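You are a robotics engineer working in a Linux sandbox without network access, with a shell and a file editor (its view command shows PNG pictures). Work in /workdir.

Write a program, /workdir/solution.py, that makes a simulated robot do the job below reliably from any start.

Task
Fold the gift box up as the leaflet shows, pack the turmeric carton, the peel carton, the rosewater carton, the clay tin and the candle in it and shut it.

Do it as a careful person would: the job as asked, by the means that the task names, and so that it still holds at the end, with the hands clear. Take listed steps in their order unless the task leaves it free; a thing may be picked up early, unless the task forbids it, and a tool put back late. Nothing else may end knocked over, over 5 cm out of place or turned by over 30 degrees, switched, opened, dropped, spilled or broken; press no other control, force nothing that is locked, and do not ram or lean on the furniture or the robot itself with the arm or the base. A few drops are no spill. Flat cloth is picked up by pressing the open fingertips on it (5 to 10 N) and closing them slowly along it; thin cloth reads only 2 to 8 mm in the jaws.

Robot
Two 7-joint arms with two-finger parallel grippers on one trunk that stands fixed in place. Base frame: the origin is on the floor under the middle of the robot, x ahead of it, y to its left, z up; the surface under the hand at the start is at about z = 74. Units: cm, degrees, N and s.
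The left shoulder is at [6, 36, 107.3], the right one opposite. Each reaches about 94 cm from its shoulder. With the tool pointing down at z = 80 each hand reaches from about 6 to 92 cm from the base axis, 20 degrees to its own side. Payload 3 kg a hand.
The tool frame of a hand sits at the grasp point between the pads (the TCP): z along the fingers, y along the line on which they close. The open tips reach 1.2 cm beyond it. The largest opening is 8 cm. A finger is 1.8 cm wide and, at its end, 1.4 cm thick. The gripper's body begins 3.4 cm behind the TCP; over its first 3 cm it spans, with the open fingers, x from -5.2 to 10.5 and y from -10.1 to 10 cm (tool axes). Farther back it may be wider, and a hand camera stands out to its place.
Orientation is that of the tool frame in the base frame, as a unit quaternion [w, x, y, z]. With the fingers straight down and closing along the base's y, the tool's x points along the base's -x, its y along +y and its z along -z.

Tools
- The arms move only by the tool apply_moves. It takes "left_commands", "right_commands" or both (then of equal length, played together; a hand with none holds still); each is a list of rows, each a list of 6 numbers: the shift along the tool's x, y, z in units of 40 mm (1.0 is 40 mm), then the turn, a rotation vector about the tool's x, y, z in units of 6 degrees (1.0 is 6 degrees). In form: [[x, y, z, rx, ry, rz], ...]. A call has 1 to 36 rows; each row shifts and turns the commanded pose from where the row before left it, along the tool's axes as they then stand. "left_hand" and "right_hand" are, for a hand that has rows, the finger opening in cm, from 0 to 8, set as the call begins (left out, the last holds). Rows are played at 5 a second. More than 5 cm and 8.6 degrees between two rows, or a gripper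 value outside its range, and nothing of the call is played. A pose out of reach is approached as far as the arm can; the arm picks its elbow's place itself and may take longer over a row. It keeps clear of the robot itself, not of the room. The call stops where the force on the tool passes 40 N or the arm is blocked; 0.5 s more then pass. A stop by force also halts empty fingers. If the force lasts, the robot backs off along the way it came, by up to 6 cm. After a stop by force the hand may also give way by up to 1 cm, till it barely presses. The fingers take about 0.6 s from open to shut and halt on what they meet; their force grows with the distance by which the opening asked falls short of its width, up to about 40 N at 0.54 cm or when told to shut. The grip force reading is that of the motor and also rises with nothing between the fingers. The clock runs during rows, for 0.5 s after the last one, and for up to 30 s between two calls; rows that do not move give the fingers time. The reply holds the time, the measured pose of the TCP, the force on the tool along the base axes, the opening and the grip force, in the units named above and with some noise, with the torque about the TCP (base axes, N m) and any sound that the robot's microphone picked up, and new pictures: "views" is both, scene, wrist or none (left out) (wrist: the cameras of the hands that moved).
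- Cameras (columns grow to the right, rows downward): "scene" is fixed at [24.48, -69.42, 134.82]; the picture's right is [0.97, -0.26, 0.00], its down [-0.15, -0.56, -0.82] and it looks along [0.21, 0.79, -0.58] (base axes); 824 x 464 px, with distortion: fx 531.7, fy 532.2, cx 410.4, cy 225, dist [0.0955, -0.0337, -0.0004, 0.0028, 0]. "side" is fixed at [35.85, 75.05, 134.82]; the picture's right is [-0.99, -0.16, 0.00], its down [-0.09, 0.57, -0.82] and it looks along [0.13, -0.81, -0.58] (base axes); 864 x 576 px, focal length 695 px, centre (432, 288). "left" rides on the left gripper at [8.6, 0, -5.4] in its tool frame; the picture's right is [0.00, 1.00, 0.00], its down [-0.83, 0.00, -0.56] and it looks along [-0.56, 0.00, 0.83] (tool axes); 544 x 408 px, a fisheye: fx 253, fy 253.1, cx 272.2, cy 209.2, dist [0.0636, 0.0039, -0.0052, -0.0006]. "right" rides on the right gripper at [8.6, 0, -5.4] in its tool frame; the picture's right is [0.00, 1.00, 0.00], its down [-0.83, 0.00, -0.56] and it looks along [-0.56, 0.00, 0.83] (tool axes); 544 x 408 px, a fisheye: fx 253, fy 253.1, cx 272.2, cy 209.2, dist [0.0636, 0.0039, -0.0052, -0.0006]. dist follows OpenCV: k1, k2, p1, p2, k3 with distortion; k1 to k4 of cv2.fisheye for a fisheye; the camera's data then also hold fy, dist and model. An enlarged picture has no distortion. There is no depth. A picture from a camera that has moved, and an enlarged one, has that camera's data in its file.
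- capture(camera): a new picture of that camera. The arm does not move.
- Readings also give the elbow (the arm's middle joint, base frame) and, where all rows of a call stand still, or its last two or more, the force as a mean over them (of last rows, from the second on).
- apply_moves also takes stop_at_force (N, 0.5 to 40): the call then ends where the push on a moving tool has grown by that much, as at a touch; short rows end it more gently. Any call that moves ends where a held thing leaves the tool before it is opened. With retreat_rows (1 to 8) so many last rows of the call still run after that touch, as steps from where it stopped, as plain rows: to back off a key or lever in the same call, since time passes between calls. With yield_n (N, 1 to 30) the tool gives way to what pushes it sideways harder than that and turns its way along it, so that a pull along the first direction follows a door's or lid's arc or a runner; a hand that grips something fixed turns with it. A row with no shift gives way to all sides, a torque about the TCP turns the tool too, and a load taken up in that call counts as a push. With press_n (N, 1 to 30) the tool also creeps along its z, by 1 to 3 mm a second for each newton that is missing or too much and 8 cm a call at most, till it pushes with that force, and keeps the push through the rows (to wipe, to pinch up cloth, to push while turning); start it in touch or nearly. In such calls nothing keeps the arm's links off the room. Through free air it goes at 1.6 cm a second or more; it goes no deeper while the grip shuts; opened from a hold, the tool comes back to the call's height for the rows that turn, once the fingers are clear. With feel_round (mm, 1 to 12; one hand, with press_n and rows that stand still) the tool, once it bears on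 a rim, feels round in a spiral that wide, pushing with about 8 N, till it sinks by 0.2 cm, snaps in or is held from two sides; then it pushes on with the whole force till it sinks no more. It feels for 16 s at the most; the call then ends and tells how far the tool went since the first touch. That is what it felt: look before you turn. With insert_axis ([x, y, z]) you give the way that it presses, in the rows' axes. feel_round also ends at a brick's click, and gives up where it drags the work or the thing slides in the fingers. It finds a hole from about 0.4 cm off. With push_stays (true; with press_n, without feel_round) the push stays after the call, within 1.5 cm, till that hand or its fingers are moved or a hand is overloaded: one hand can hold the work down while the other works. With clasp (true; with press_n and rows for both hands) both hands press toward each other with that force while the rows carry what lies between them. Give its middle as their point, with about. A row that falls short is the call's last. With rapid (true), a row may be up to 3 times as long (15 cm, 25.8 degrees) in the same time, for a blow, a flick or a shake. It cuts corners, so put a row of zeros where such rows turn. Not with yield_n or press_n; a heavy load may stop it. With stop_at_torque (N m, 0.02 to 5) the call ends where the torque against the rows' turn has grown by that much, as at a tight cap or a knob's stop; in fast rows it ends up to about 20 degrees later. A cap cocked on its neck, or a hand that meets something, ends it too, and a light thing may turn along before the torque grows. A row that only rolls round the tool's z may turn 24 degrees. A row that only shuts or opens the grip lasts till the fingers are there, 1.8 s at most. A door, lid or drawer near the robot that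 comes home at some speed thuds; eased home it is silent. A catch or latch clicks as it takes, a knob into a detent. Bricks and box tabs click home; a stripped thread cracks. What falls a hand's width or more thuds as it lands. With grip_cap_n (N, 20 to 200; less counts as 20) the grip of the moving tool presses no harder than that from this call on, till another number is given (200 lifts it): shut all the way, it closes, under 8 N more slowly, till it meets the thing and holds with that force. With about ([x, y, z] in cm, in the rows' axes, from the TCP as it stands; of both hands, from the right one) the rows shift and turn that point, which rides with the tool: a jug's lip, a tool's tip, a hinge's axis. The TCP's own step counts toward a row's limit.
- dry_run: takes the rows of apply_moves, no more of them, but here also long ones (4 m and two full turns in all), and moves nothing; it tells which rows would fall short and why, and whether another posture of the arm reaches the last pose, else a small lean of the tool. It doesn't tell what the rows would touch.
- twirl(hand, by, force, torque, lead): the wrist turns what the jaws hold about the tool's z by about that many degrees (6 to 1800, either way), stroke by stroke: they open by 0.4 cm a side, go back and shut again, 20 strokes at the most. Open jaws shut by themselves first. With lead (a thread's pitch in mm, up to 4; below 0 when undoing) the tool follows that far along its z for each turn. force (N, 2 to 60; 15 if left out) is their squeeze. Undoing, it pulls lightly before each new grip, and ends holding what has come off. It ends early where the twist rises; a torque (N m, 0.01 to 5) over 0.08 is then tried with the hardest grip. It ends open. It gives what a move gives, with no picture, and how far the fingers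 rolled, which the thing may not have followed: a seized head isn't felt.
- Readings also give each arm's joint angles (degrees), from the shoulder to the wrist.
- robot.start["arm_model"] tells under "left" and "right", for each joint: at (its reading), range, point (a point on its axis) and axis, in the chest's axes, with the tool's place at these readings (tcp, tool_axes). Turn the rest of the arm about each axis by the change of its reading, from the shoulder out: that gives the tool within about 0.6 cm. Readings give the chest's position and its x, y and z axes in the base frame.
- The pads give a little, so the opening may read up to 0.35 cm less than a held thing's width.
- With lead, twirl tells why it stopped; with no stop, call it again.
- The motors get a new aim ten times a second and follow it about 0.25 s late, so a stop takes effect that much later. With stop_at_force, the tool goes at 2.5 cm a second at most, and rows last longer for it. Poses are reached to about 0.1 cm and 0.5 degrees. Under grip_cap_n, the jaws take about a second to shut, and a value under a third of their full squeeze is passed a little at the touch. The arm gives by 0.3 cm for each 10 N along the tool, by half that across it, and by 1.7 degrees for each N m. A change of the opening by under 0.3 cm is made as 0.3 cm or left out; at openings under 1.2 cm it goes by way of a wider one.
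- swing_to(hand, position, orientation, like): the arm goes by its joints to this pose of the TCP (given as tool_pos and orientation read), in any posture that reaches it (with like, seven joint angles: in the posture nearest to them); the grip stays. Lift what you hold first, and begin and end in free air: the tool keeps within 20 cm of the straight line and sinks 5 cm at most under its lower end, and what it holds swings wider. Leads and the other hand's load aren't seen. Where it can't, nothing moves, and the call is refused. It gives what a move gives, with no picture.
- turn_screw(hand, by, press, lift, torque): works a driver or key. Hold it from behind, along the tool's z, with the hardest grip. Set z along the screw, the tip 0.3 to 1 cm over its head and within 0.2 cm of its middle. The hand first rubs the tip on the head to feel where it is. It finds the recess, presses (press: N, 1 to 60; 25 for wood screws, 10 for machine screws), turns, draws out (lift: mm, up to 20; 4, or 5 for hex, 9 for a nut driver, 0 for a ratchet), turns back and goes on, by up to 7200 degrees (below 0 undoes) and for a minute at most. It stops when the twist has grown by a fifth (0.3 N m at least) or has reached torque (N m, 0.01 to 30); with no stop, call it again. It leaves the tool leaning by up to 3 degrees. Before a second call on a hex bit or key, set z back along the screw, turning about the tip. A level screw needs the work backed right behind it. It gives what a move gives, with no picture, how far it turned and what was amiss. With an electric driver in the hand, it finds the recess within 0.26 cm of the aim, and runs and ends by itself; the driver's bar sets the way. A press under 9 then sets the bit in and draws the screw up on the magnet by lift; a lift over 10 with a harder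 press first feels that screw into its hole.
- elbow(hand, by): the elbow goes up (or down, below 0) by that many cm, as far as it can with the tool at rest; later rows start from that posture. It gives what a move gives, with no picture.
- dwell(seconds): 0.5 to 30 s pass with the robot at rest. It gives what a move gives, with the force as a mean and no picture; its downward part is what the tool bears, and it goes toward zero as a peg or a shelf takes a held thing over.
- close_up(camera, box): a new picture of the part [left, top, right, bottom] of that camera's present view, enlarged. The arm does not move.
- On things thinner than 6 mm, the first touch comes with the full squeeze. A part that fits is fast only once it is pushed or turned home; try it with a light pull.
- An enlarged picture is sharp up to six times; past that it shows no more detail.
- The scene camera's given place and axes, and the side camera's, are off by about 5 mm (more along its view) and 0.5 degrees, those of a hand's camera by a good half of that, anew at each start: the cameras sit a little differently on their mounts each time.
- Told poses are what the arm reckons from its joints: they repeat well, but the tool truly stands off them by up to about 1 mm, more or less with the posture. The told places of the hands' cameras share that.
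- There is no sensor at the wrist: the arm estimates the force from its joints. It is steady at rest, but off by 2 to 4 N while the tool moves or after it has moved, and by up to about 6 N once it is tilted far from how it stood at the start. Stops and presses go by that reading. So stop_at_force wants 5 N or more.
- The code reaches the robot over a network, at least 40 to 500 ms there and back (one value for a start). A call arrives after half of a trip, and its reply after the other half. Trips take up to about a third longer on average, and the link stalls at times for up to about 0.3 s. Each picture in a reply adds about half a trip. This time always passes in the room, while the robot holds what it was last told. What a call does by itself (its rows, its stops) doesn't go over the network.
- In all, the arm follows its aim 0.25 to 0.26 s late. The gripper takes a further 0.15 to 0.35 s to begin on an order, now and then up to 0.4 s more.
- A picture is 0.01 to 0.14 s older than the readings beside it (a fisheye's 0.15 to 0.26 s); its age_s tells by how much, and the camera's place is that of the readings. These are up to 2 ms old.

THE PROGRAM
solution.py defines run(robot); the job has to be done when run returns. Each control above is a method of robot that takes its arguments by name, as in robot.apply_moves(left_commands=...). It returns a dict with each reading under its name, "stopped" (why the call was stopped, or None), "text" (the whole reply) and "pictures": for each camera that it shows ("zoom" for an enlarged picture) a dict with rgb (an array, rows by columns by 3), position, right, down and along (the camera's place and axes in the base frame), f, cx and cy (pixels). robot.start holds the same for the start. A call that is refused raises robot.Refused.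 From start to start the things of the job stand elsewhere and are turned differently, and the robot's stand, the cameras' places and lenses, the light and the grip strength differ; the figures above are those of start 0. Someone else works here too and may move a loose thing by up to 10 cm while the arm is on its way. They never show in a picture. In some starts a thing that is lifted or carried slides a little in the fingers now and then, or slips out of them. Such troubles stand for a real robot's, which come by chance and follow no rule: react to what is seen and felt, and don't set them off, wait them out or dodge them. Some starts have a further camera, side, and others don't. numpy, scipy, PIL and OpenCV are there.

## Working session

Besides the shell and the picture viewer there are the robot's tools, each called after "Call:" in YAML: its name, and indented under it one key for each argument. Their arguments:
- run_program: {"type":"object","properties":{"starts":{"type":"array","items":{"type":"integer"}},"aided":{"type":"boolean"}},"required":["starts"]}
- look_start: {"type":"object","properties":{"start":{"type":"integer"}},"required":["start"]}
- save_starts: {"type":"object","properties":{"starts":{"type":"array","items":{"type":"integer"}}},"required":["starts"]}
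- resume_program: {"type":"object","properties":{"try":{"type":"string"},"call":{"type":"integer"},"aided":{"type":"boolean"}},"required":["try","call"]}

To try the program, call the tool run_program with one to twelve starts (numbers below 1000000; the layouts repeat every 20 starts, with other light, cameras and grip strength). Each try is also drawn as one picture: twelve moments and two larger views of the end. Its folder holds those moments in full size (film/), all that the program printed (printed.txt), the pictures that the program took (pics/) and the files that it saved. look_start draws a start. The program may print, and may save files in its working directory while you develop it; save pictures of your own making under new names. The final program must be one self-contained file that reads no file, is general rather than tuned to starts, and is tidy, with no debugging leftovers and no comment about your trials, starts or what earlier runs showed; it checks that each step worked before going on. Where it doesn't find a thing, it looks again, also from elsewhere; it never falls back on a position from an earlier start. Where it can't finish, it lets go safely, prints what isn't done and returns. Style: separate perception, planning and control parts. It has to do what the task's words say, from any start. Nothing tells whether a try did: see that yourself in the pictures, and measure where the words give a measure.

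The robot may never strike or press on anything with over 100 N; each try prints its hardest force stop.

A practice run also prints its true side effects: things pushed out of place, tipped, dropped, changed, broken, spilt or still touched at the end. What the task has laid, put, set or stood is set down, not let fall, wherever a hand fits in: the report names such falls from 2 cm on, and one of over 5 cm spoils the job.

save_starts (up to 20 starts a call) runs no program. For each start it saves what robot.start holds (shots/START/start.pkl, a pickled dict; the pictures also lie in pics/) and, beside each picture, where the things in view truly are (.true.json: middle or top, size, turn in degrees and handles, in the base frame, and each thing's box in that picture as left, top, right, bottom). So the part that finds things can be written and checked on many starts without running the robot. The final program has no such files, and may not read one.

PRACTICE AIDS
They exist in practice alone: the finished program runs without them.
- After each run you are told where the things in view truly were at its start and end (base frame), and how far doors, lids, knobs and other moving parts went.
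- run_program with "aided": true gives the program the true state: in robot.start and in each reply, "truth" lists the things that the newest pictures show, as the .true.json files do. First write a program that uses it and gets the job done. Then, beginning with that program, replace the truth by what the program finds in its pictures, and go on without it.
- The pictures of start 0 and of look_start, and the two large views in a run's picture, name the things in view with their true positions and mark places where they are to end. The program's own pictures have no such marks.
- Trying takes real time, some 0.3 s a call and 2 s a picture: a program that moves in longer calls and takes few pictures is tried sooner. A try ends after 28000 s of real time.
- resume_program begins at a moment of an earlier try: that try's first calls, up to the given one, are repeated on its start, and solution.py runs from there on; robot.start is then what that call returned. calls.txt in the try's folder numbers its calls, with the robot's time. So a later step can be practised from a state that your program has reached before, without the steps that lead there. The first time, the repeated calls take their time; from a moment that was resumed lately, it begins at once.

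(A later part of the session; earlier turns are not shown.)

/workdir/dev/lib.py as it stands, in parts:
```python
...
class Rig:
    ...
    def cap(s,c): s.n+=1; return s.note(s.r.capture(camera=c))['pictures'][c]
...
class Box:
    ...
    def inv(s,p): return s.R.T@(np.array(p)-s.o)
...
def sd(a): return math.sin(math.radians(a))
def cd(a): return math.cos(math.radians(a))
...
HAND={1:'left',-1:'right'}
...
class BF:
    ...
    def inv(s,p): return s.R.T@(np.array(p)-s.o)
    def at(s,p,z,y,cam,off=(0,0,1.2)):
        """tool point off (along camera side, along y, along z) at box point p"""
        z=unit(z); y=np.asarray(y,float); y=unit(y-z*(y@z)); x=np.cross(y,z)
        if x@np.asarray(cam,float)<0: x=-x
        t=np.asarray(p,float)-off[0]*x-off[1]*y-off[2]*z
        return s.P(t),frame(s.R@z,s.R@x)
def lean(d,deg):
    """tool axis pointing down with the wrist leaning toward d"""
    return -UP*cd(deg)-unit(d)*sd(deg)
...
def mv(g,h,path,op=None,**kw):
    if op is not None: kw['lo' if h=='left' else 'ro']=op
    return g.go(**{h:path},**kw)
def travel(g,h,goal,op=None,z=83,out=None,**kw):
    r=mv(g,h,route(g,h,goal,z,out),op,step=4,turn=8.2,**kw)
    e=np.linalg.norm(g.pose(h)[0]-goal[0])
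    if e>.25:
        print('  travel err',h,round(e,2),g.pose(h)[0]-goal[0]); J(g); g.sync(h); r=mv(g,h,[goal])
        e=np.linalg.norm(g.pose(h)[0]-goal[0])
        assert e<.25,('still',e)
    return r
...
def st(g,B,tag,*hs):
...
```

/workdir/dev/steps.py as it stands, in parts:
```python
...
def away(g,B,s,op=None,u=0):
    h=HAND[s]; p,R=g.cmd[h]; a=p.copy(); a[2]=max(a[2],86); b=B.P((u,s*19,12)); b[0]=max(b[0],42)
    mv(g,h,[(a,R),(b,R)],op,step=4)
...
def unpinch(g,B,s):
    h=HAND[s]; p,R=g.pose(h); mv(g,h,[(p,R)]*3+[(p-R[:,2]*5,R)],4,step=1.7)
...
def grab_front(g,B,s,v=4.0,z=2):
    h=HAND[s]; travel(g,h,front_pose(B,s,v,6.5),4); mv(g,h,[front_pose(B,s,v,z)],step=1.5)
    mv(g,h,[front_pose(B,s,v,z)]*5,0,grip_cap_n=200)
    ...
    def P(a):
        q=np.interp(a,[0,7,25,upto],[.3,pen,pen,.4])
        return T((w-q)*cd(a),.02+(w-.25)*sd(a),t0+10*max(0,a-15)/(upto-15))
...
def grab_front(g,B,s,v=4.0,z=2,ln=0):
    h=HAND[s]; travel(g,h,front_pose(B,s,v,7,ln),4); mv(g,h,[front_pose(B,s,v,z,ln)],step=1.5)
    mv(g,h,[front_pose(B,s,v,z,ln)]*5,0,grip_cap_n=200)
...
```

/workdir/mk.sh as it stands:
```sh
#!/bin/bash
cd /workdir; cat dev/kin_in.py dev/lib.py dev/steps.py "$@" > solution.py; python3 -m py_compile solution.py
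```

Call:
resume_program:
  try: "043_start3"
  call: 224
  aided: true

```text
start 3: the program ran to its end; ended at 728 s after 22 calls; force stops 0; side effects: kit box is still touched; picture: runs/044_start3/film.png
truly, at the start (base frame, cm): gift box middle [45.1, -0.8, 74.1], turned -96.0 degrees; turmeric carton middle [51.7, 15.2, 74.9], turned -16.0 degrees; gift box inside top [45.3, -0.8, 74.3], turned -96.0 degrees; peel carton middle [40.9, 24.1, 74.9], turned 159.0 degrees; rosewater carton middle [50.3, 22.2, 74.9], turned 11.0 degrees; clay tin middle [43.6, -24.2, 74.8], turned 99.0 degrees; candle middle [56.2, -21.9, 74.8], turned -135.0 degrees; gift box left side middle [46.2, 9.8, 74.1], turned to -0.0 degrees (shut 90.0, open 0.0); gift box left front ear middle [36.3, 10.7, 74.1], turned to -0.0 degrees (shut 90.0, open 0.0); gift box left back ear middle [55.9, 8.8, 74.1], turned to 0.0 degrees (shut 90.0, open 0.0); gift box right back ear middle [53.8, -12.2, 74.1], turned to 0.0 degrees (shut 90.0, open 0.0); gift box right side middle [44.1, -11.3, 74.1], turned to -0.0 degrees (shut 90.0, open 0.0); gift box right lid wing middle [63.5, -12.2, 74.1], turned to 0.0 degrees (shut 90.0, open 0.0); gift box right front ear middle [34.2, -10.3, 74.1], turned to -0.0 degrees (shut 90.0, open 0.0); gift box left lid wing middle [65.4, 6.8, 74.1], turned to 0.0 degrees (shut 90.0, open 0.0); gift box front wall middle [35.4, 0.2, 74.1], turned to -0.0 degrees (shut 90.0, open 0.0)
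truly, at the end (base frame, cm): gift box middle [19.2, -1.1, 74.1], turned -87.0 degrees; turmeric carton middle [51.7, 15.2, 74.9], turned -16.0 degrees; gift box inside top [19.4, -1.1, 74.3], turned -87.0 degrees; peel carton middle [40.9, 24.1, 74.9], turned 159.0 degrees; rosewater carton middle [50.3, 22.2, 74.9], turned 11.0 degrees; clay tin middle [43.6, -24.2, 74.8], turned 99.0 degrees; candle middle [56.2, -21.9, 74.8], turned -135.0 degrees; gift box right lid wing middle [34.8, -7.8, 83.4], turned to 94.2 degrees (shut 90.0, open 0.0); gift box left lid wing middle [33.9, 7.3, 83.4], turned to 95.1 degrees (shut 90.0, open 0.0); gift box right back ear middle [26.7, -6.1, 76.5], turned to 88.1 degrees (shut 90.0, open 0.0); gift box lid flap middle [38.7, 0.0, 87.7], turned to 102.5 degrees (shut 90.0, open 0.0); gift box lid middle [35.4, -0.2, 81.8], turned to 7.6 degrees (shut 90.0, open 0.0); gift box right side middle [19.7, -9.2, 76.6], turned to 90.2 degrees (shut 90.0, open 0.0); gift box back wall middle [28.5, -0.6, 75.6], turned to 36.7 degrees (shut 90.0, open 0.0); gift box left back ear middle [26.1, 4.7, 76.5], turned to 87.0 degrees (shut 90.0, open 0.0); gift box right front ear middle [12.4, -6.7, 76.5], turned to 89.6 degrees (shut 90.0, open 0.0)
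truly, parts that move: gift box left side turns from 90 (shut) to 0 (open) degrees: -0 at the start, -0 to 90.1 on the way, 90.1 at the end; gift box left front ear turns from 90 (shut) to 0 (open) degrees: -0 at the start, -0 to -0 on the way, -0 at the end; gift box left back ear turns from 90 (shut) to 0 (open) degrees: 0 at the start, 0 to 87.9 on the way, 87 at the end; gift box right back ear turns from 90 (shut) to 0 (open) degrees: 0 at the start, 0 to 88.5 on the way, 88.1 at the end; gift box right side turns from 90 (shut) to 0 (open) degrees: -0 at the start, -0 to 90.3 on the way, 90.2 at the end; gift box right lid wing turns from 90 (shut) to 0 (open) degrees: 0 at the start, 0 to 94.3 on the way, 94.2 at the end; gift box right front ear turns from 90 (shut) to 0 (open) degrees: -0 at the start, -0 to 89.7 on the way, 89.6 at the end; gift box left lid wing turns from 90 (shut) to 0 (open) degrees: 0 at the start, 0 to 95.2 on the way, 95.1 at the end
[2 697s] up: L t(1.08 2.02 17.96) e(-0.10 0.02 0.01)0 F(-0.3 -0.2 0.1) o7.99 R t(-4.03 -8.12 3.38) e(-0.03 0.01 0.00)0 F(0.0 -0.2 1.4) o0.28 | fw=90 iw=98 llw=95 lid=12 lf=102 rfe=90 rlw=94 rs=90 wt=81 bw~91 | box(-0.1 -0.0 0.2) y-0 t0 
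[3 699s] 28: L t(-1.79 2.02 16.85) e(-0.02 0.02 0.05)0 F(0.8 -0.2 0.1) o7.99 R t(-4.02 -8.11 3.38) e(-0.02 0.01 0.00)0 F(0.4 -1.3 0.9) o0.28 | lid=27 bw~92 | box(-0.1 -0.0 0.2) y-0 t0 
[4 703s] free: L t(-1.80 2.03 16.84) e(-0.03 0.03 0.04)0 F(-0.9 0.5 0.9) o7.99 | bw=62 lbe=88 lid=12 rbe=88 | box(-10.9 -0.9 0.1) y8 t0 
[7 709s] l55: L t(-6.02 2.01 12.97) e(-0.08 0.00 0.04)0 F(-0.0 -1.3 0.2) o7.99 | bw=52 ls=90 lid=11 | box(-16.9 -1.6 0.1) y9 t0 
[9 711s] l70: L t(-7.67 1.96 9.52) e(-0.05 -0.04 0.04)0 F(-0.7 0.6 1.1) o7.99 | bw=39 lbe=87 lid=9 lf=125 | box(-22.6 -2.4 0.1) y10 t0 
[11 713s] l78: L t(-8.19 1.98 7.61) e(-0.08 -0.02 -0.01)0 F(-0.1 0.5 -0.2) o7.99 | bw=37 lid=8 lf=123 | box(-24.9 -3.0 1.3) y11 t9 
[13 715s] l85: L t(-8.43 1.96 6.22) e(-0.10 -0.04 -0.01)0 F(0.3 0.4 0.7) o7.99 | bw=37 lid=8 lf=128 | box(-25.9 -3.2 1.9) y11 t14 
[15 716s] l90: L t(-8.47 1.98 5.14) e(-0.07 -0.02 0.04)0 F(-0.0 0.1 -0.3) o7.99 | bw=36 lid=8 lf=130 | box(-26.5 -3.3 2.3) y11 t17 
[16 718s] press: L t(-8.45 2.00 4.90) e(-0.05 -0.01 0.05)0 F(0.2 0.1 0.3) o7.99 | bw=36 lid=8 | box(-26.6 -3.3 2.5) y11 t18 
[17 720s] press: L t(-8.48 2.01 4.53) e(-0.08 0.01 0.03)0 F(-0.4 0.2 0.2) o7.99 | bw=36 lid=8 lf=131 | box(-26.8 -3.3 2.6) y10 t19 
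[18 722s] lift: L t(-8.51 2.05 6.11) e(-0.11 0.05 0.01)0 F(0.9 0.7 -1.4) o7.99 | bw=36 lid=8 lf=121 | box(-26.8 -3.3 2.1) y10 t15 
[20 725s] lift: L t(-8.48 1.99 19.13) e(-0.08 -0.02 0.03)0 F(-1.0 0.1 -0.7) o7.99 | bw=37 lid=8 lf=102 | box(-26.2 -3.1 0.1) y10 t0 
[22 727s] end: | bw=37 lid=8 | box(-26.2 -3.1 0.2) y10 t0
```

```bash
cd /workdir; cat >> dev/steps.py <<'EOF'
def lid_pose(B,s,b,l,v=2,r=None,ln=None,dz=0):
    a=b+l; H=np.array([7.4+4.8*cd(b),.15+4.8*sd(b)]); d=np.array([cd(a),sd(a)]); n=np.array([sd(a),-cd(a)])
    if ln is None: ln=np.interp(a,[50,100,150,175],[4,20,20,14])
    if r is None: r=np.interp(a,[100,165],[11.9,9.6])
    if a<90-ln: q=H+13.9*d+.15*n-(13.9-r)*np.array([sd(ln),cd(ln)])
    else: q=H+r*d+(.15+max(0,1.8*sd(ln-180+a)))*n
    return B.at((q[0],s*v,q[1]+dz),lean(U,ln),V,U,(-.9,0,1.2))
def brace(g,B,s,v=2.6,ln=20,depth=.7):
    h=HAND[s]; P=lambda d:B.at((-7.55,s*v,5.1+d),lean(-U,ln),V,-U,(-.25,0,1.2))
    travel(g,h,P(1.5),8,z=84); mv(g,h,[P(0),P(-depth)],step=.5,hold=1)
def shut(g,B,s):
    h=HAND[s]; k=HAND[-s]; L=lambda b,l,**kw:lid_pose(B,s,b,l,**kw)
    travel(g,h,L(32,6),0,z=97)
    mv(g,h,[L(b,13) for b in np.arange(34,91,4)],step=1.5); st(g,B,'up',h,k)
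    for a,b in((16,30),(32,56),(58,70),(72,78),(79.5,85.5),(87,90)):
        mv(g,h,[L(90,l) for l in np.arange(a,b+.1,2 if b<72 else 1.5)]); st(g,B,f'l{b}',h,k)
        assert np.linalg.norm(B.inv(g.truth['gift box']['centre'])[:2])<2
    mv(g,h,[L(90,90,dz=-.25)],step=.1,hold=2); st(g,B,'press',h)
    mv(g,h,[L(90,90,dz=-.6)],step=.1,hold=2); st(g,B,'press',h)
    mv(g,h,[L(90,90,dz=1)],step=.4,hold=2); st(g,B,'lift',h)
    mv(g,h,[L(90,90,dz=14)],step=1.5,hold=2); st(g,B,'lift',h)
    away(g,B,s); away(g,B,-s); g.cap('scene'); st(g,B,'end')
EOF
cat > dev/e36.py <<'EOF'
def run(robot):
    g=Rig(robot); B=BF((45.6,-1.1),-6.8)
    s=1
    if g.last["time_s"]<1: away(g,B,-1,u=15); away(g,B,1,u=15); grab_front(g,B,-s,v=1,ln=18); unpinch(g,B,-s); g.truth['gift box']={'centre':B.o}
    brace(g,B,-s); st(g,B,'brace','right')
    shut(g,B,s)
EOF
./mk.sh dev/e36.py; python3 dev/mock.py 2>&1 | tail -22 | cut -c1-400
```

```text
8 brace; 10 up; 11 l30; 12 l56; 13 l70;   LINK (2.0, 'L5.9', 'L6.3') 14
14 l78;   LINK (1.1, 'L5.9', 'L6.3') 15
15 l85.5;   LINK (0.9, 'L5.9', 'L6.3') 16
16 l90;   LINK (0.8, 'L5.9', 'L6.3') 17
17 press;   LINK (0.8, 'L5.9', 'L6.3') 18
18 press;   LINK (1.1, 'L5.9', 'L6.3') 19
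19 lift; 20 lift; 23 end; done
```

```bash
cd /workdir && ls && ls dev runs | head -120 && cat mk.sh log.sh && wc -l dev/lib.py dev/steps.py dev/kin_in.py dev/mock.py
```

```text
__pycache__
dev
log.sh
mk.sh
mont.py
pics
rect0.py
runs
shots
solution.py
start0
v
dev:
c1.py
c2.py
c3.py
c4.py
c5.py
c6.py
clearD.pkl
e1.py
e10.py
e11.py
e12.py
e13.py
e14.py
e15.py
e16.py
e17.py
e18.py
e2.py
e20.py
e21.py
e22.py
e23.py
e24.py
e25.py
e26.py
e27.py
e28.py
e29.py
e3.py
e30.py
e31.py
e32.py
e33.py
e34.py
e35.py
e36.py
e4.py
e5.py
e6.py
e7.py
e8.py
e9.py
handview.py
kin.py
kin_in.py
lib.py
mock.py
steps.py

runs:
002_start16
003_start16
004_start16
005_start3
006_start3
007_start3
008_start3
009_start3
010_start3
011_start3
012_start3
013_start3
014_start3
015_start3
016_start3
017_start3
018_start3
019_start3
020_start3
021_start3
022_start3
023_start3
024_start3
025_start3
026_start3
027_start3
028_start3
029_start3
030_start3
031_start3
032_start3
033_start3
034_start3
035_start3
036_start3
037_start3
038_start3
039_start3
040_start3
041_start3
042_start3
043_start3
044_start3
#!/bin/bash
cd /workdir; cat dev/kin_in.py dev/lib.py dev/steps.py "$@" > solution.py; python3 -m py_compile solution.py
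#!/bin/bash
d=$(ls -d /workdir/runs/* | tail -1); grep -v GAP $d/printed.txt | sed -E "${1:-s/zzz//}"
  211 dev/lib.py
  361 dev/steps.py
   54 dev/kin_in.py
   41 dev/mock.py
  667 total
```

```bash
cd /workdir && cat dev/kin_in.py dev/lib.py
```

```text
import numpy as np, math
"""Offline model: Panda FK/IK emulation and sphere clearance."""
from scipy.spatial.transform import Rotation as Rot
DA=[0,0,0,8.25,-8.25,0,8.8]; D=[33.3,0,31.6,0,38.4,0,0]; AL=[0,-90,90,90,-90,90,90]
LO=np.array([-164,-99,-164,6,-164,-33,-209.]); HI=np.array([164,99,164,174,164,179,119.])
def Rz(a):
    c,s=math.cos(a),math.sin(a); T=np.eye(4); T[:2,:2]=[[c,-s],[s,c]]; return T
def Rx(a):
    c,s=math.cos(a),math.sin(a); T=np.eye(4); T[1:3,1:3]=[[c,-s],[s,c]]; return T
def Tr(x,y,z):
    T=np.eye(4); T[:3,3]=x,y,z; return T
PRE=[Rx(math.radians(AL[i]))@Tr(DA[i],0,0)@Tr(0,0,D[i]) for i in range(7)]
def signs(h): m=-1 if h=='left' else 1; return np.array([m,1,m,-1,m,-1,m])
def toq(h,j): return np.radians(signs(h)*np.array(j,float)+[0,0,0,0,0,180,0])
def fk(h,j):
    q=toq(h,j); T=Tr(6,36 if h=='left' else -36,74); F=[]
    for i in range(7):
        T=T@PRE[i]@Rz(q[i]); F.append(T)
    F.append(T@Tr(0,0,20.7)@Rz(math.pi))
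    return F
def jac(h,F):
    p=F[7][:3,3]; s=signs(h)
    return np.array([np.r_[np.cross(F[i][:3,2],p-F[i][:3,3])/100,F[i][:3,2]]*s[i] for i in range(7)]).T
def ik(h,j,p,R,it=12):
    j=np.array(j,float)
    for _ in range(it):
        F=fk(h,j); e=np.r_[(p-F[7][:3,3])/100,Rot.from_matrix(R@F[7][:3,:3].T).as_rotvec()]
        if np.linalg.norm(e)<2e-4: break
        Jm=jac(h,F); dq=Jm.T@np.linalg.solve(Jm@Jm.T+1e-4*np.eye(6),e)
        j=np.clip(j+np.degrees(np.clip(dq,-.2,.2)),LO,HI)
    F=fk(h,j); e=np.linalg.norm(p-F[7][:3,3])+10*Rot.from_matrix(R@F[7][:3,:3].T).magnitude()
    return j,e
def sline(a,b,r,n): return [list(np.array(a)+(np.array(b)-np.array(a))*t)+[r] for t in np.linspace(0,1,n)]
SPH={2:sline((0,0,-12),(0,0,-6),6.2,2)+sline((8.25,2,0),(8.25,6,0),5.6,2),
     3:sline((0,0,2),(0,0,6),5.6,2)+sline((-8.25,7,0),(-8.25,11,0),5.8,2),
     4:sline((0,0,-25),(0,0,-21),5.8,2)+sline((0,4,-19),(0,7.5,-13),3.8,3)+sline((0,8,-11),(0,9,-5),3.2,3)+sline((0,4.5,0),(0,8,0),5.0,2),
     5:[[0,0,1,4.9],[4.4,0,0,4.9],[8.8,-1.2,0,4.6],[8.8,2,0,4.6],[8.8,4.5,0,4.0]],
     6:[[0,0,7.5,4.4],[0,0,9.5,4.0]]}
HSPH=sline((0,-7.5,-9.3),(0,7.5,-9.3),3.1,7)+sline((0,-8,-5.7),(0,8,-5.7),2.5,7)+sline((3,0,-10),(7.5,0,-6.5),1.0,4)+[[9,0,-5.6,2.0]]
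def spheres(h,j,op=0):
    if h=='left':
        a,n=spheres('right',j,op); a[:,1]*=-1; return a,n
    F=fk(h,j); out=[];names=[]
    fing=[[0,s*(op/2+y),z,r] for s in(-1,1) for y,z,r in((.7,.3,1.0),(1.1,-1.2,1.15),(1.6,-2.6,1.2))]
    m=1 if h=='left' else -1
    fing+=[[x,m*y,-12.6,2.5] for x in(-1.5,1.5) for y in(5,7.8)]
    for k,S in list(SPH.items())+[(7,HSPH+fing)]:
        S=np.array(S,float); out.append(np.c_[S[:,:3]@F[k][:3,:3].T+F[k][:3,3],S[:,3]]); names+=[f'L{k+1}.{i}' for i in range(len(S))]
    return np.vstack(out),names
def clearance(jl,jr,ol=0,orr=0):
    a,na=spheres('left',jl,ol); b,nb=spheres('right',jr,orr)
    d=np.linalg.norm(a[:,None,:3]-b[None,:,:3],axis=2)-a[:,3:]-b[:,3]
    H=lambda ns:[n[1] in '78' for n in ns]; d[np.ix_(H(na),H(nb))]+=20
    i,k=np.unravel_index(d.argmin(),d.shape); return round(float(d[i,k]),1),na[i],nb[k]
import numpy as np, math
from scipy.spatial.transform import Rotation as Rot
np.set_printoptions(precision=2,suppress=True,linewidth=200)
def unit(v):
    v=np.asarray(v,float); return v/np.linalg.norm(v)
def rot(axis,deg): return Rot.from_rotvec(unit(axis)*math.radians(deg)).as_matrix()
def q2R(q): return Rot.from_quat([q[1],q[2],q[3],q[0]]).as_matrix()
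def R2q(R):
    x,y,z,w=Rot.from_matrix(R).as_quat(); return [w,x,y,z]
def frame(z,x):
    z=unit(z); x=np.asarray(x,float); x=unit(x-z*(x@z)); return np.column_stack([x,np.cross(z,x),z])
DOWN=np.array([0,0,-1.])
def lowest(p,R,op):
    pts=[[x,k*(op/2+y),1.2] for x in(-.9,.9) for k in(-1,1) for y in(0,1.35)]+[[x,y,z] for x in(-1.85,1.85) for y,z in((-9,-3.4),(9,-3.4),(-10.1,-4.5),(10.1,-4.5),(-10.1,-11),(10.1,-11))]+[[x,y,z] for y in(-1.6,1.6) for x,z in((-5.2,-4.6),(-5.2,-8.2),(9.7,-5),(11,-7))]
    return (p+np.array(pts)@R.T)[:,2].min()
def hboxes(h,op):
    m=1 if h=='left' else -1
    return np.array([[-1.9,1.9,-10.1,10.1,-8,-3.4],[-2.6,2.6,-10.1,10.1,-11.5,-8],[-5.2,-1.9,-1.6,1.6,-8.2,-4.6],[7.6,11,-1.3,1.3,-8.4,-5],[2,8,-.5,.5,-9.8,-6.8],
      [-1,1,op/2,op/2+1.4,-.6,1.2],[-1,1,-op/2-1.4,-op/2,-.6,1.2],[-1.1,1.1,op/2,op/2+2.6,-3.4,-.6],[-1.1,1.1,-op/2-2.6,-op/2,-3.4,-.6],
      [-4.2,4.2,min(0,9.2*m),max(0,9.2*m),-15,-11],[-4,4,-4,4,-19,-10]])
_HP={}; WHO=[]
def hpoints(h,op):
    k=(h,round(op))
    if k not in _HP:
        out=[]
        for b in hboxes(*k):
            ax=[np.linspace(b[2*i],b[2*i+1],max(2,int((b[2*i+1]-b[2*i])/1.2)+1)) for i in range(3)]
            G=np.stack(np.meshgrid(*ax),-1).reshape(-1,3); e=(np.isclose(G,b[::2])|np.isclose(G,b[1::2])).sum(1); out.append(G[e>=2])
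        _HP[k]=np.vstack(out)
    return _HP[k]
def hgap(pl,ol,pr,orr):
    if np.linalg.norm(pl[0]-pr[0])>38: return 9
    best=9
    for (h,a,oa),(k,b,ob) in((('left',pl,ol),('right',pr,orr)),(('right',pr,orr),('left',pl,ol))):
        P=(a[0]+hpoints(h,oa)@a[1].T-b[0])@b[1]; Bx=hboxes(k,ob)
        d=np.maximum(np.maximum(Bx[None,:,::2]-P[:,None],P[:,None]-Bx[None,:,1::2]),0)
        d=np.sqrt((d*d).sum(-1))
        if d.min()<best: i,j=np.unravel_index(d.argmin(),d.shape); best=d.min(); WHO[:]=[h,hpoints(h,oa)[i].round(1),'box',j]
    return best
class Rig:
    def __init__(s,robot):
        s.r=robot; s.last=robot.start; s.truth={}
        s.cmd={h:s.pose(h) for h in('left','right')}
        s.note(robot.start); s.n=0
    def note(s,r):
        if 'left_tool_pos' in r: s.last=r
        for t in r.get('truth',[]) or []: s.truth[t['name'].replace('gift box ','')]=t
        s.fresh=[t['name'].replace('gift box ','') for t in r.get('truth',[]) or []]
        return r
    def pose(s,h): return np.array(s.last[h+'_tool_pos'],float),q2R(s.last[h+'_orientation'])
    def force(s,h): return np.array(s.last[h+'_wrist_force'],float)
    def sync(s,*hs):
        for h in hs or('left','right'): s.cmd[h]=s.pose(h)
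    def go(s,left=None,right=None,step=3.0,turn=7.0,lo=None,ro=None,hold=0,**kw):
        """left/right: lists of (p,R) waypoints, equal length"""
        paths={h:w for h,w in(('left',left),('right',right)) if w is not None}
        if lo is not None and 'left' not in paths: paths['left']=[s.cmd['left']]*max([len(w) for w in paths.values()]+[1])
        if ro is not None and 'right' not in paths: paths['right']=[s.cmd['right']]*max([len(w) for w in paths.values()]+[1])
        n=max(len(w) for w in paths.values())
        paths={h:list(w)+[w[-1]]*(n-len(w)) for h,w in paths.items()}
        cur={h:s.cmd[h] for h in paths}; seq={h:[] for h in paths}
        for k in range(n):
            m=1
            for h in paths:
                p,R=paths[h][k]; p0,R0=cur[h]
                m=max(m,math.ceil(np.linalg.norm(p-p0)/step-1e-6),math.ceil(math.degrees(Rot.from_matrix(R0.T@R).magnitude())/turn-1e-6))
            for h in paths:
                p,R=paths[h][k]; p0,R0=cur[h]; rv=Rot.from_matrix(R0.T@R).as_rotvec()
                for i in range(1,m+1): seq[h].append((p0+(p-p0)*i/m,R0@Rot.from_rotvec(rv*i/m).as_matrix()))
                cur[h]=(p,R)
        for h in paths: seq[h]+=[cur[h]]*hold
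        N=len(next(iter(seq.values())))
        for h in paths:
            op={'left':lo,'right':ro}[h]; op=s.last[h+'_opening'] if op is None else op
            prev=s.cmd[h]
            for p,R in seq[h]:
                z=lowest(p,R,op)-74
                assert z>-1.5,('through table',h,z)
                assert z>1 or lowest(*prev,op)-74-z<.85,('fast near table',h,z)
                prev=(p,R)
        ops={h:max(s.last[h+'_opening'],o or 0) for h,o in(('left',lo),('right',ro))}
        gp=min((hgap(seq['left'][i] if 'left' in seq else s.cmd['left'],ops['left'],seq['right'][i] if 'right' in seq else s.cmd['right'],ops['right']),i) for i in list(range(0,N,2))+[N-1])
        if gp[0]<.9: print(f'  GAP {gp[0]:.1f} row {gp[1]}/{N} call {s.n+1}',WHO)
        assert gp[0]>.2
        for a in range(0,N,36):
            args=dict(kw)
            for h in paths:
                rows=[];p0,R0=s.cmd[h]
                for p,R in seq[h][a:a+36]:
                    rows.append([float(x) for x in list(R0.T@(p-p0)/4)+list(np.degrees(Rot.from_matrix(R0.T@R).as_rotvec())/6)]); p0,R0=p,R
                args[h+'_commands']=rows; s.cmd[h]=(p0,R0)
            if a==0:
                if lo is not None: args['left_hand']=lo
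                if ro is not None: args['right_hand']=ro
            if a+36<N: args.pop('views',None)
            r=s.note(s.r.apply_moves(**args)); s.n+=1
            c=clearance(r['left_joint angles'],r['right_joint angles'])
            if c[0]<3: print('  LINK',c,s.n)
            if r['stopped']:
                print('  STOP',r['stopped'][:80],s.force('left'),s.force('right')); s.sync(); break
        return r
    def swing(s,h,p,R,**kw):
        r=s.note(s.r.swing_to(hand=h,position=[float(x) for x in p],orientation=[float(x) for x in R2q(R)],**kw)); s.cmd[h]=(np.array(p,float),R); s.n+=1
        if r['stopped']: print('  STOP swing',r['stopped']); s.sync(h)
        return r
    def cap(s,c): s.n+=1; return s.note(s.r.capture(camera=c))['pictures'][c]
    def zoom(s,c,P,half):
        cam=s.r.start['pictures'][c] if c in s.r.start.get('pictures',{}) else s.cap(c)
        d=np.array(P)-cam['position']; z=d@cam['along']
        x=cam['cx']+cam['f']*(d@cam['right'])/z; y=cam['cy']+cam['f']*(d@cam['down'])/z; w=cam['f']*half/z
        H,W=cam['rgb'].shape[:2]; hh=w*H/W
        s.n+=1
        return s.note(s.r.close_up(camera=c,box=[int(max(0,x-w)),int(max(0,y-hh)),int(min(W,x+w)),int(min(H,y+hh))]))
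class Box:
    def __init__(s,c,deg):
        s.o=np.array([c[0],c[1],74.0]); s.deg=deg; s.R=rot([0,0,1],deg)
    def P(s,*p): return s.o+s.R@np.array(p if len(p)==3 else p[0],float)
    def inv(s,p): return s.R.T@(np.array(p)-s.o)
    def tip(s,p,z=(0,0,-1),x=(0,1,0),off=(0,0,1.2)):
        """pose with the tool point `off` at box point p"""
        R=s.R@frame(z,x); return s.P(p)-R@np.array(off,float),R
def true_box(g):
    t=g.truth['gift box']; c=np.array(t['centre'][:2]); deg=t['yaw']+90
    return Box(c,deg)
def rep(g,B,tag,hands=('left','right')):
    out=f"[{g.n} {g.last['time_s']:.0f}s] {tag}:"
    for h in hands:
        p,R=g.pose(h); out+=f" {h[0].upper()} tip{B.inv(p+R[:,2]*1.2)} err{B.R.T@(p-g.cmd[h][0])} F{B.R.T@g.force(h)} o{g.last[h+'_opening']}"
    ab=lambda n:''.join(w[0] for w in n.split()) if ' ' in n else n
    s=' '.join(f"{ab(n)}={g.truth[n]['now']:.0f}" for n in sorted(g.fresh) if 'now' in g.truth[n] and abs(g.truth[n]['now'])>0.4)
    if 'gift box' in g.fresh: t=g.truth['gift box']; s+=f" | box {B.inv(t['centre'])} yaw{t['yaw']+90-B.deg:.0f} tilt{t['tilt']}"
    snd=[l for l in g.last['text'].split('\n') if not l.startswith(('time_s','left_','right_','chest','left joints','right joints','stopped in'))]
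    print(out,'||',s,snd if snd else '')
def sd(a): return math.sin(math.radians(a))
def cd(a): return math.cos(math.radians(a))
def J(g): print('    J',g.last['left_joint angles'],g.last['right_joint angles'])

# ---------------------------------------------------------------- box frame with v toward the robot's left
HAND={1:'left',-1:'right'}
UP=np.array([0,0,1.]); U=np.array([1.,0,0]); V=np.array([0,1.,0])
class BF:
    def __init__(s,c,deg,z=74.0):
        s.o=np.array([c[0],c[1],z]); s.deg=deg; s.m=1 if cd(deg)>0 else -1
        s.R=rot([0,0,1],deg)@np.diag([1,s.m,1])
    def P(s,p): return s.o+s.R@np.array(p,float)
    def inv(s,p): return s.R.T@(np.array(p)-s.o)
    def at(s,p,z,y,cam,off=(0,0,1.2)):
        """tool point off (along camera side, along y, along z) at box point p"""
        z=unit(z); y=np.asarray(y,float); y=unit(y-z*(y@z)); x=np.cross(y,z)
        if x@np.asarray(cam,float)<0: x=-x
        t=np.asarray(p,float)-off[0]*x-off[1]*y-off[2]*z
        return s.P(t),frame(s.R@z,s.R@x)
def lean(d,deg):
    """tool axis pointing down with the wrist leaning toward d"""
    return -UP*cd(deg)-unit(d)*sd(deg)
def tbox(g):
    t=g.truth['gift box']; return BF(t['centre'],t['yaw']+90)
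def psi(h,R):
    """camera heading: 0 toward the robot, 90 outward, 180 away"""
    sw=Rot.align_vectors([DOWN],[R[:,2]])[0].as_matrix(); x=sw@R[:,0]; s=1 if h=='left' else -1
    return (math.degrees(math.atan2(s*x[1],-x[0]))+90)%360-90
def blend(h,Ra,Rb,t):
    s=1 if h=='left' else -1
    a=psi(h,Ra)*(1-t)+psi(h,Rb)*t; z=unit(Ra[:,2]*(1-t)+Rb[:,2]*t)
    R0=frame(DOWN,[-cd(a),s*sd(a),0])
    return Rot.align_vectors([z],[DOWN])[0].as_matrix()@R0
def route(g,h,goal,z=83,out=None):
    p0,R0=g.cmd[h]; p1,R1=goal
    o=np.zeros(3) if out is None else np.asarray(out,float)
    a=p0.copy(); a[2]=max(z,a[2]); b=p1+o; b[2]=max(z,b[2])
    n=max(1,math.ceil(abs(psi(h,R0)-psi(h,R1))/24))
    path=[(a,R0)]+[(a+(b-a)*k/n,blend(h,R0,R1,k/n)) for k in range(1,n+1)]
    low=p1+UP*max(0,77-lowest(p1,R1,8))
    if out is not None: path+=[(low+o,R1)]
    path+=[(low,R1)]; m=math.ceil((low-p1)[2]/.7)
    return path+[(low+(p1-low)*k/m,R1) for k in range(1,m+1)]
def mv(g,h,path,op=None,**kw):
    if op is not None: kw['lo' if h=='left' else 'ro']=op
    return g.go(**{h:path},**kw)
def travel(g,h,goal,op=None,z=83,out=None,**kw):
    r=mv(g,h,route(g,h,goal,z,out),op,step=4,turn=8.2,**kw)
    e=np.linalg.norm(g.pose(h)[0]-goal[0])
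    if e>.25:
        print('  travel err',h,round(e,2),g.pose(h)[0]-goal[0]); J(g); g.sync(h); r=mv(g,h,[goal])
        e=np.linalg.norm(g.pose(h)[0]-goal[0])
        assert e<.25,('still',e)
    return r
def park(g,B,s,op=None):
    h=HAND[s]; p,R=g.cmd[h]; q=B.inv(p)
    travel(g,h,(B.P((q[0]*.5,s*24,14)),R),op)
SEEN={}
def st(g,B,tag,*hs):
    out=f"[{g.n} {g.last['time_s']:.0f}s] {tag}:"
    f=lambda a,n=1:'('+' '.join(f'{x:.{n}f}' for x in a)+')'
    for h in hs:
        p,R=g.pose(h); e=B.R.T@(p-g.cmd[h][0]); ea=math.degrees(Rot.from_matrix(R.T@g.cmd[h][1]).magnitude())
        out+=f" {h[0].upper()} t{f(B.inv(p+R[:,2]*1.2),2)} e{f(e,2)}{ea:.0f} F{f(B.R.T@g.force(h))} o{g.last[h+'_opening']}"
    ab=lambda n:''.join(w[0] for w in n.split()) if ' ' in n else n
    out+=' | '+' '.join(f"{ab(n)}={g.truth[n]['now']:.0f}" for n in sorted(g.fresh) if 'now' in g.truth[n] and abs(g.truth[n]['now'])>0.6 and abs(g.truth[n]['now']-SEEN.get(n,0))>(.7 if n not in('lid','back wall') else -1) and not SEEN.update({n:g.truth[n]['now']}))
    if 'lid' in g.fresh and 'back wall' not in g.fresh:
        q=B.inv(g.truth['lid']['pivot'])
        if q[2]>.3: out+=f" bw~{math.degrees(math.atan2(q[2]-.15,q[0]-7.4)):.0f}"
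    if 'gift box' in g.fresh: t=g.truth['gift box']; out+=f" | box{f(B.inv(t['centre']))} y{(t['yaw']+90-B.deg+180)%360-180:.0f} t{t['tilt']}"
    snd=[l for l in g.last['text'].split('\n') if not l.startswith(('time_s','left_','right_','chest','left joints','right joints','stopped in','pictures')) and l.strip()]
    print(out,snd if snd else '')

def dry(g,h,path):
    rows=[];p0,R0=g.cmd[h]
    for p,R in path:
        rows.append([float(x) for x in list(R0.T@(p-p0)/4)+list(np.degrees(Rot.from_matrix(R0.T@R).as_rotvec())/6)]); p0,R0=p,R
    return g.r.dry_run(**{h+'_commands':rows})
```

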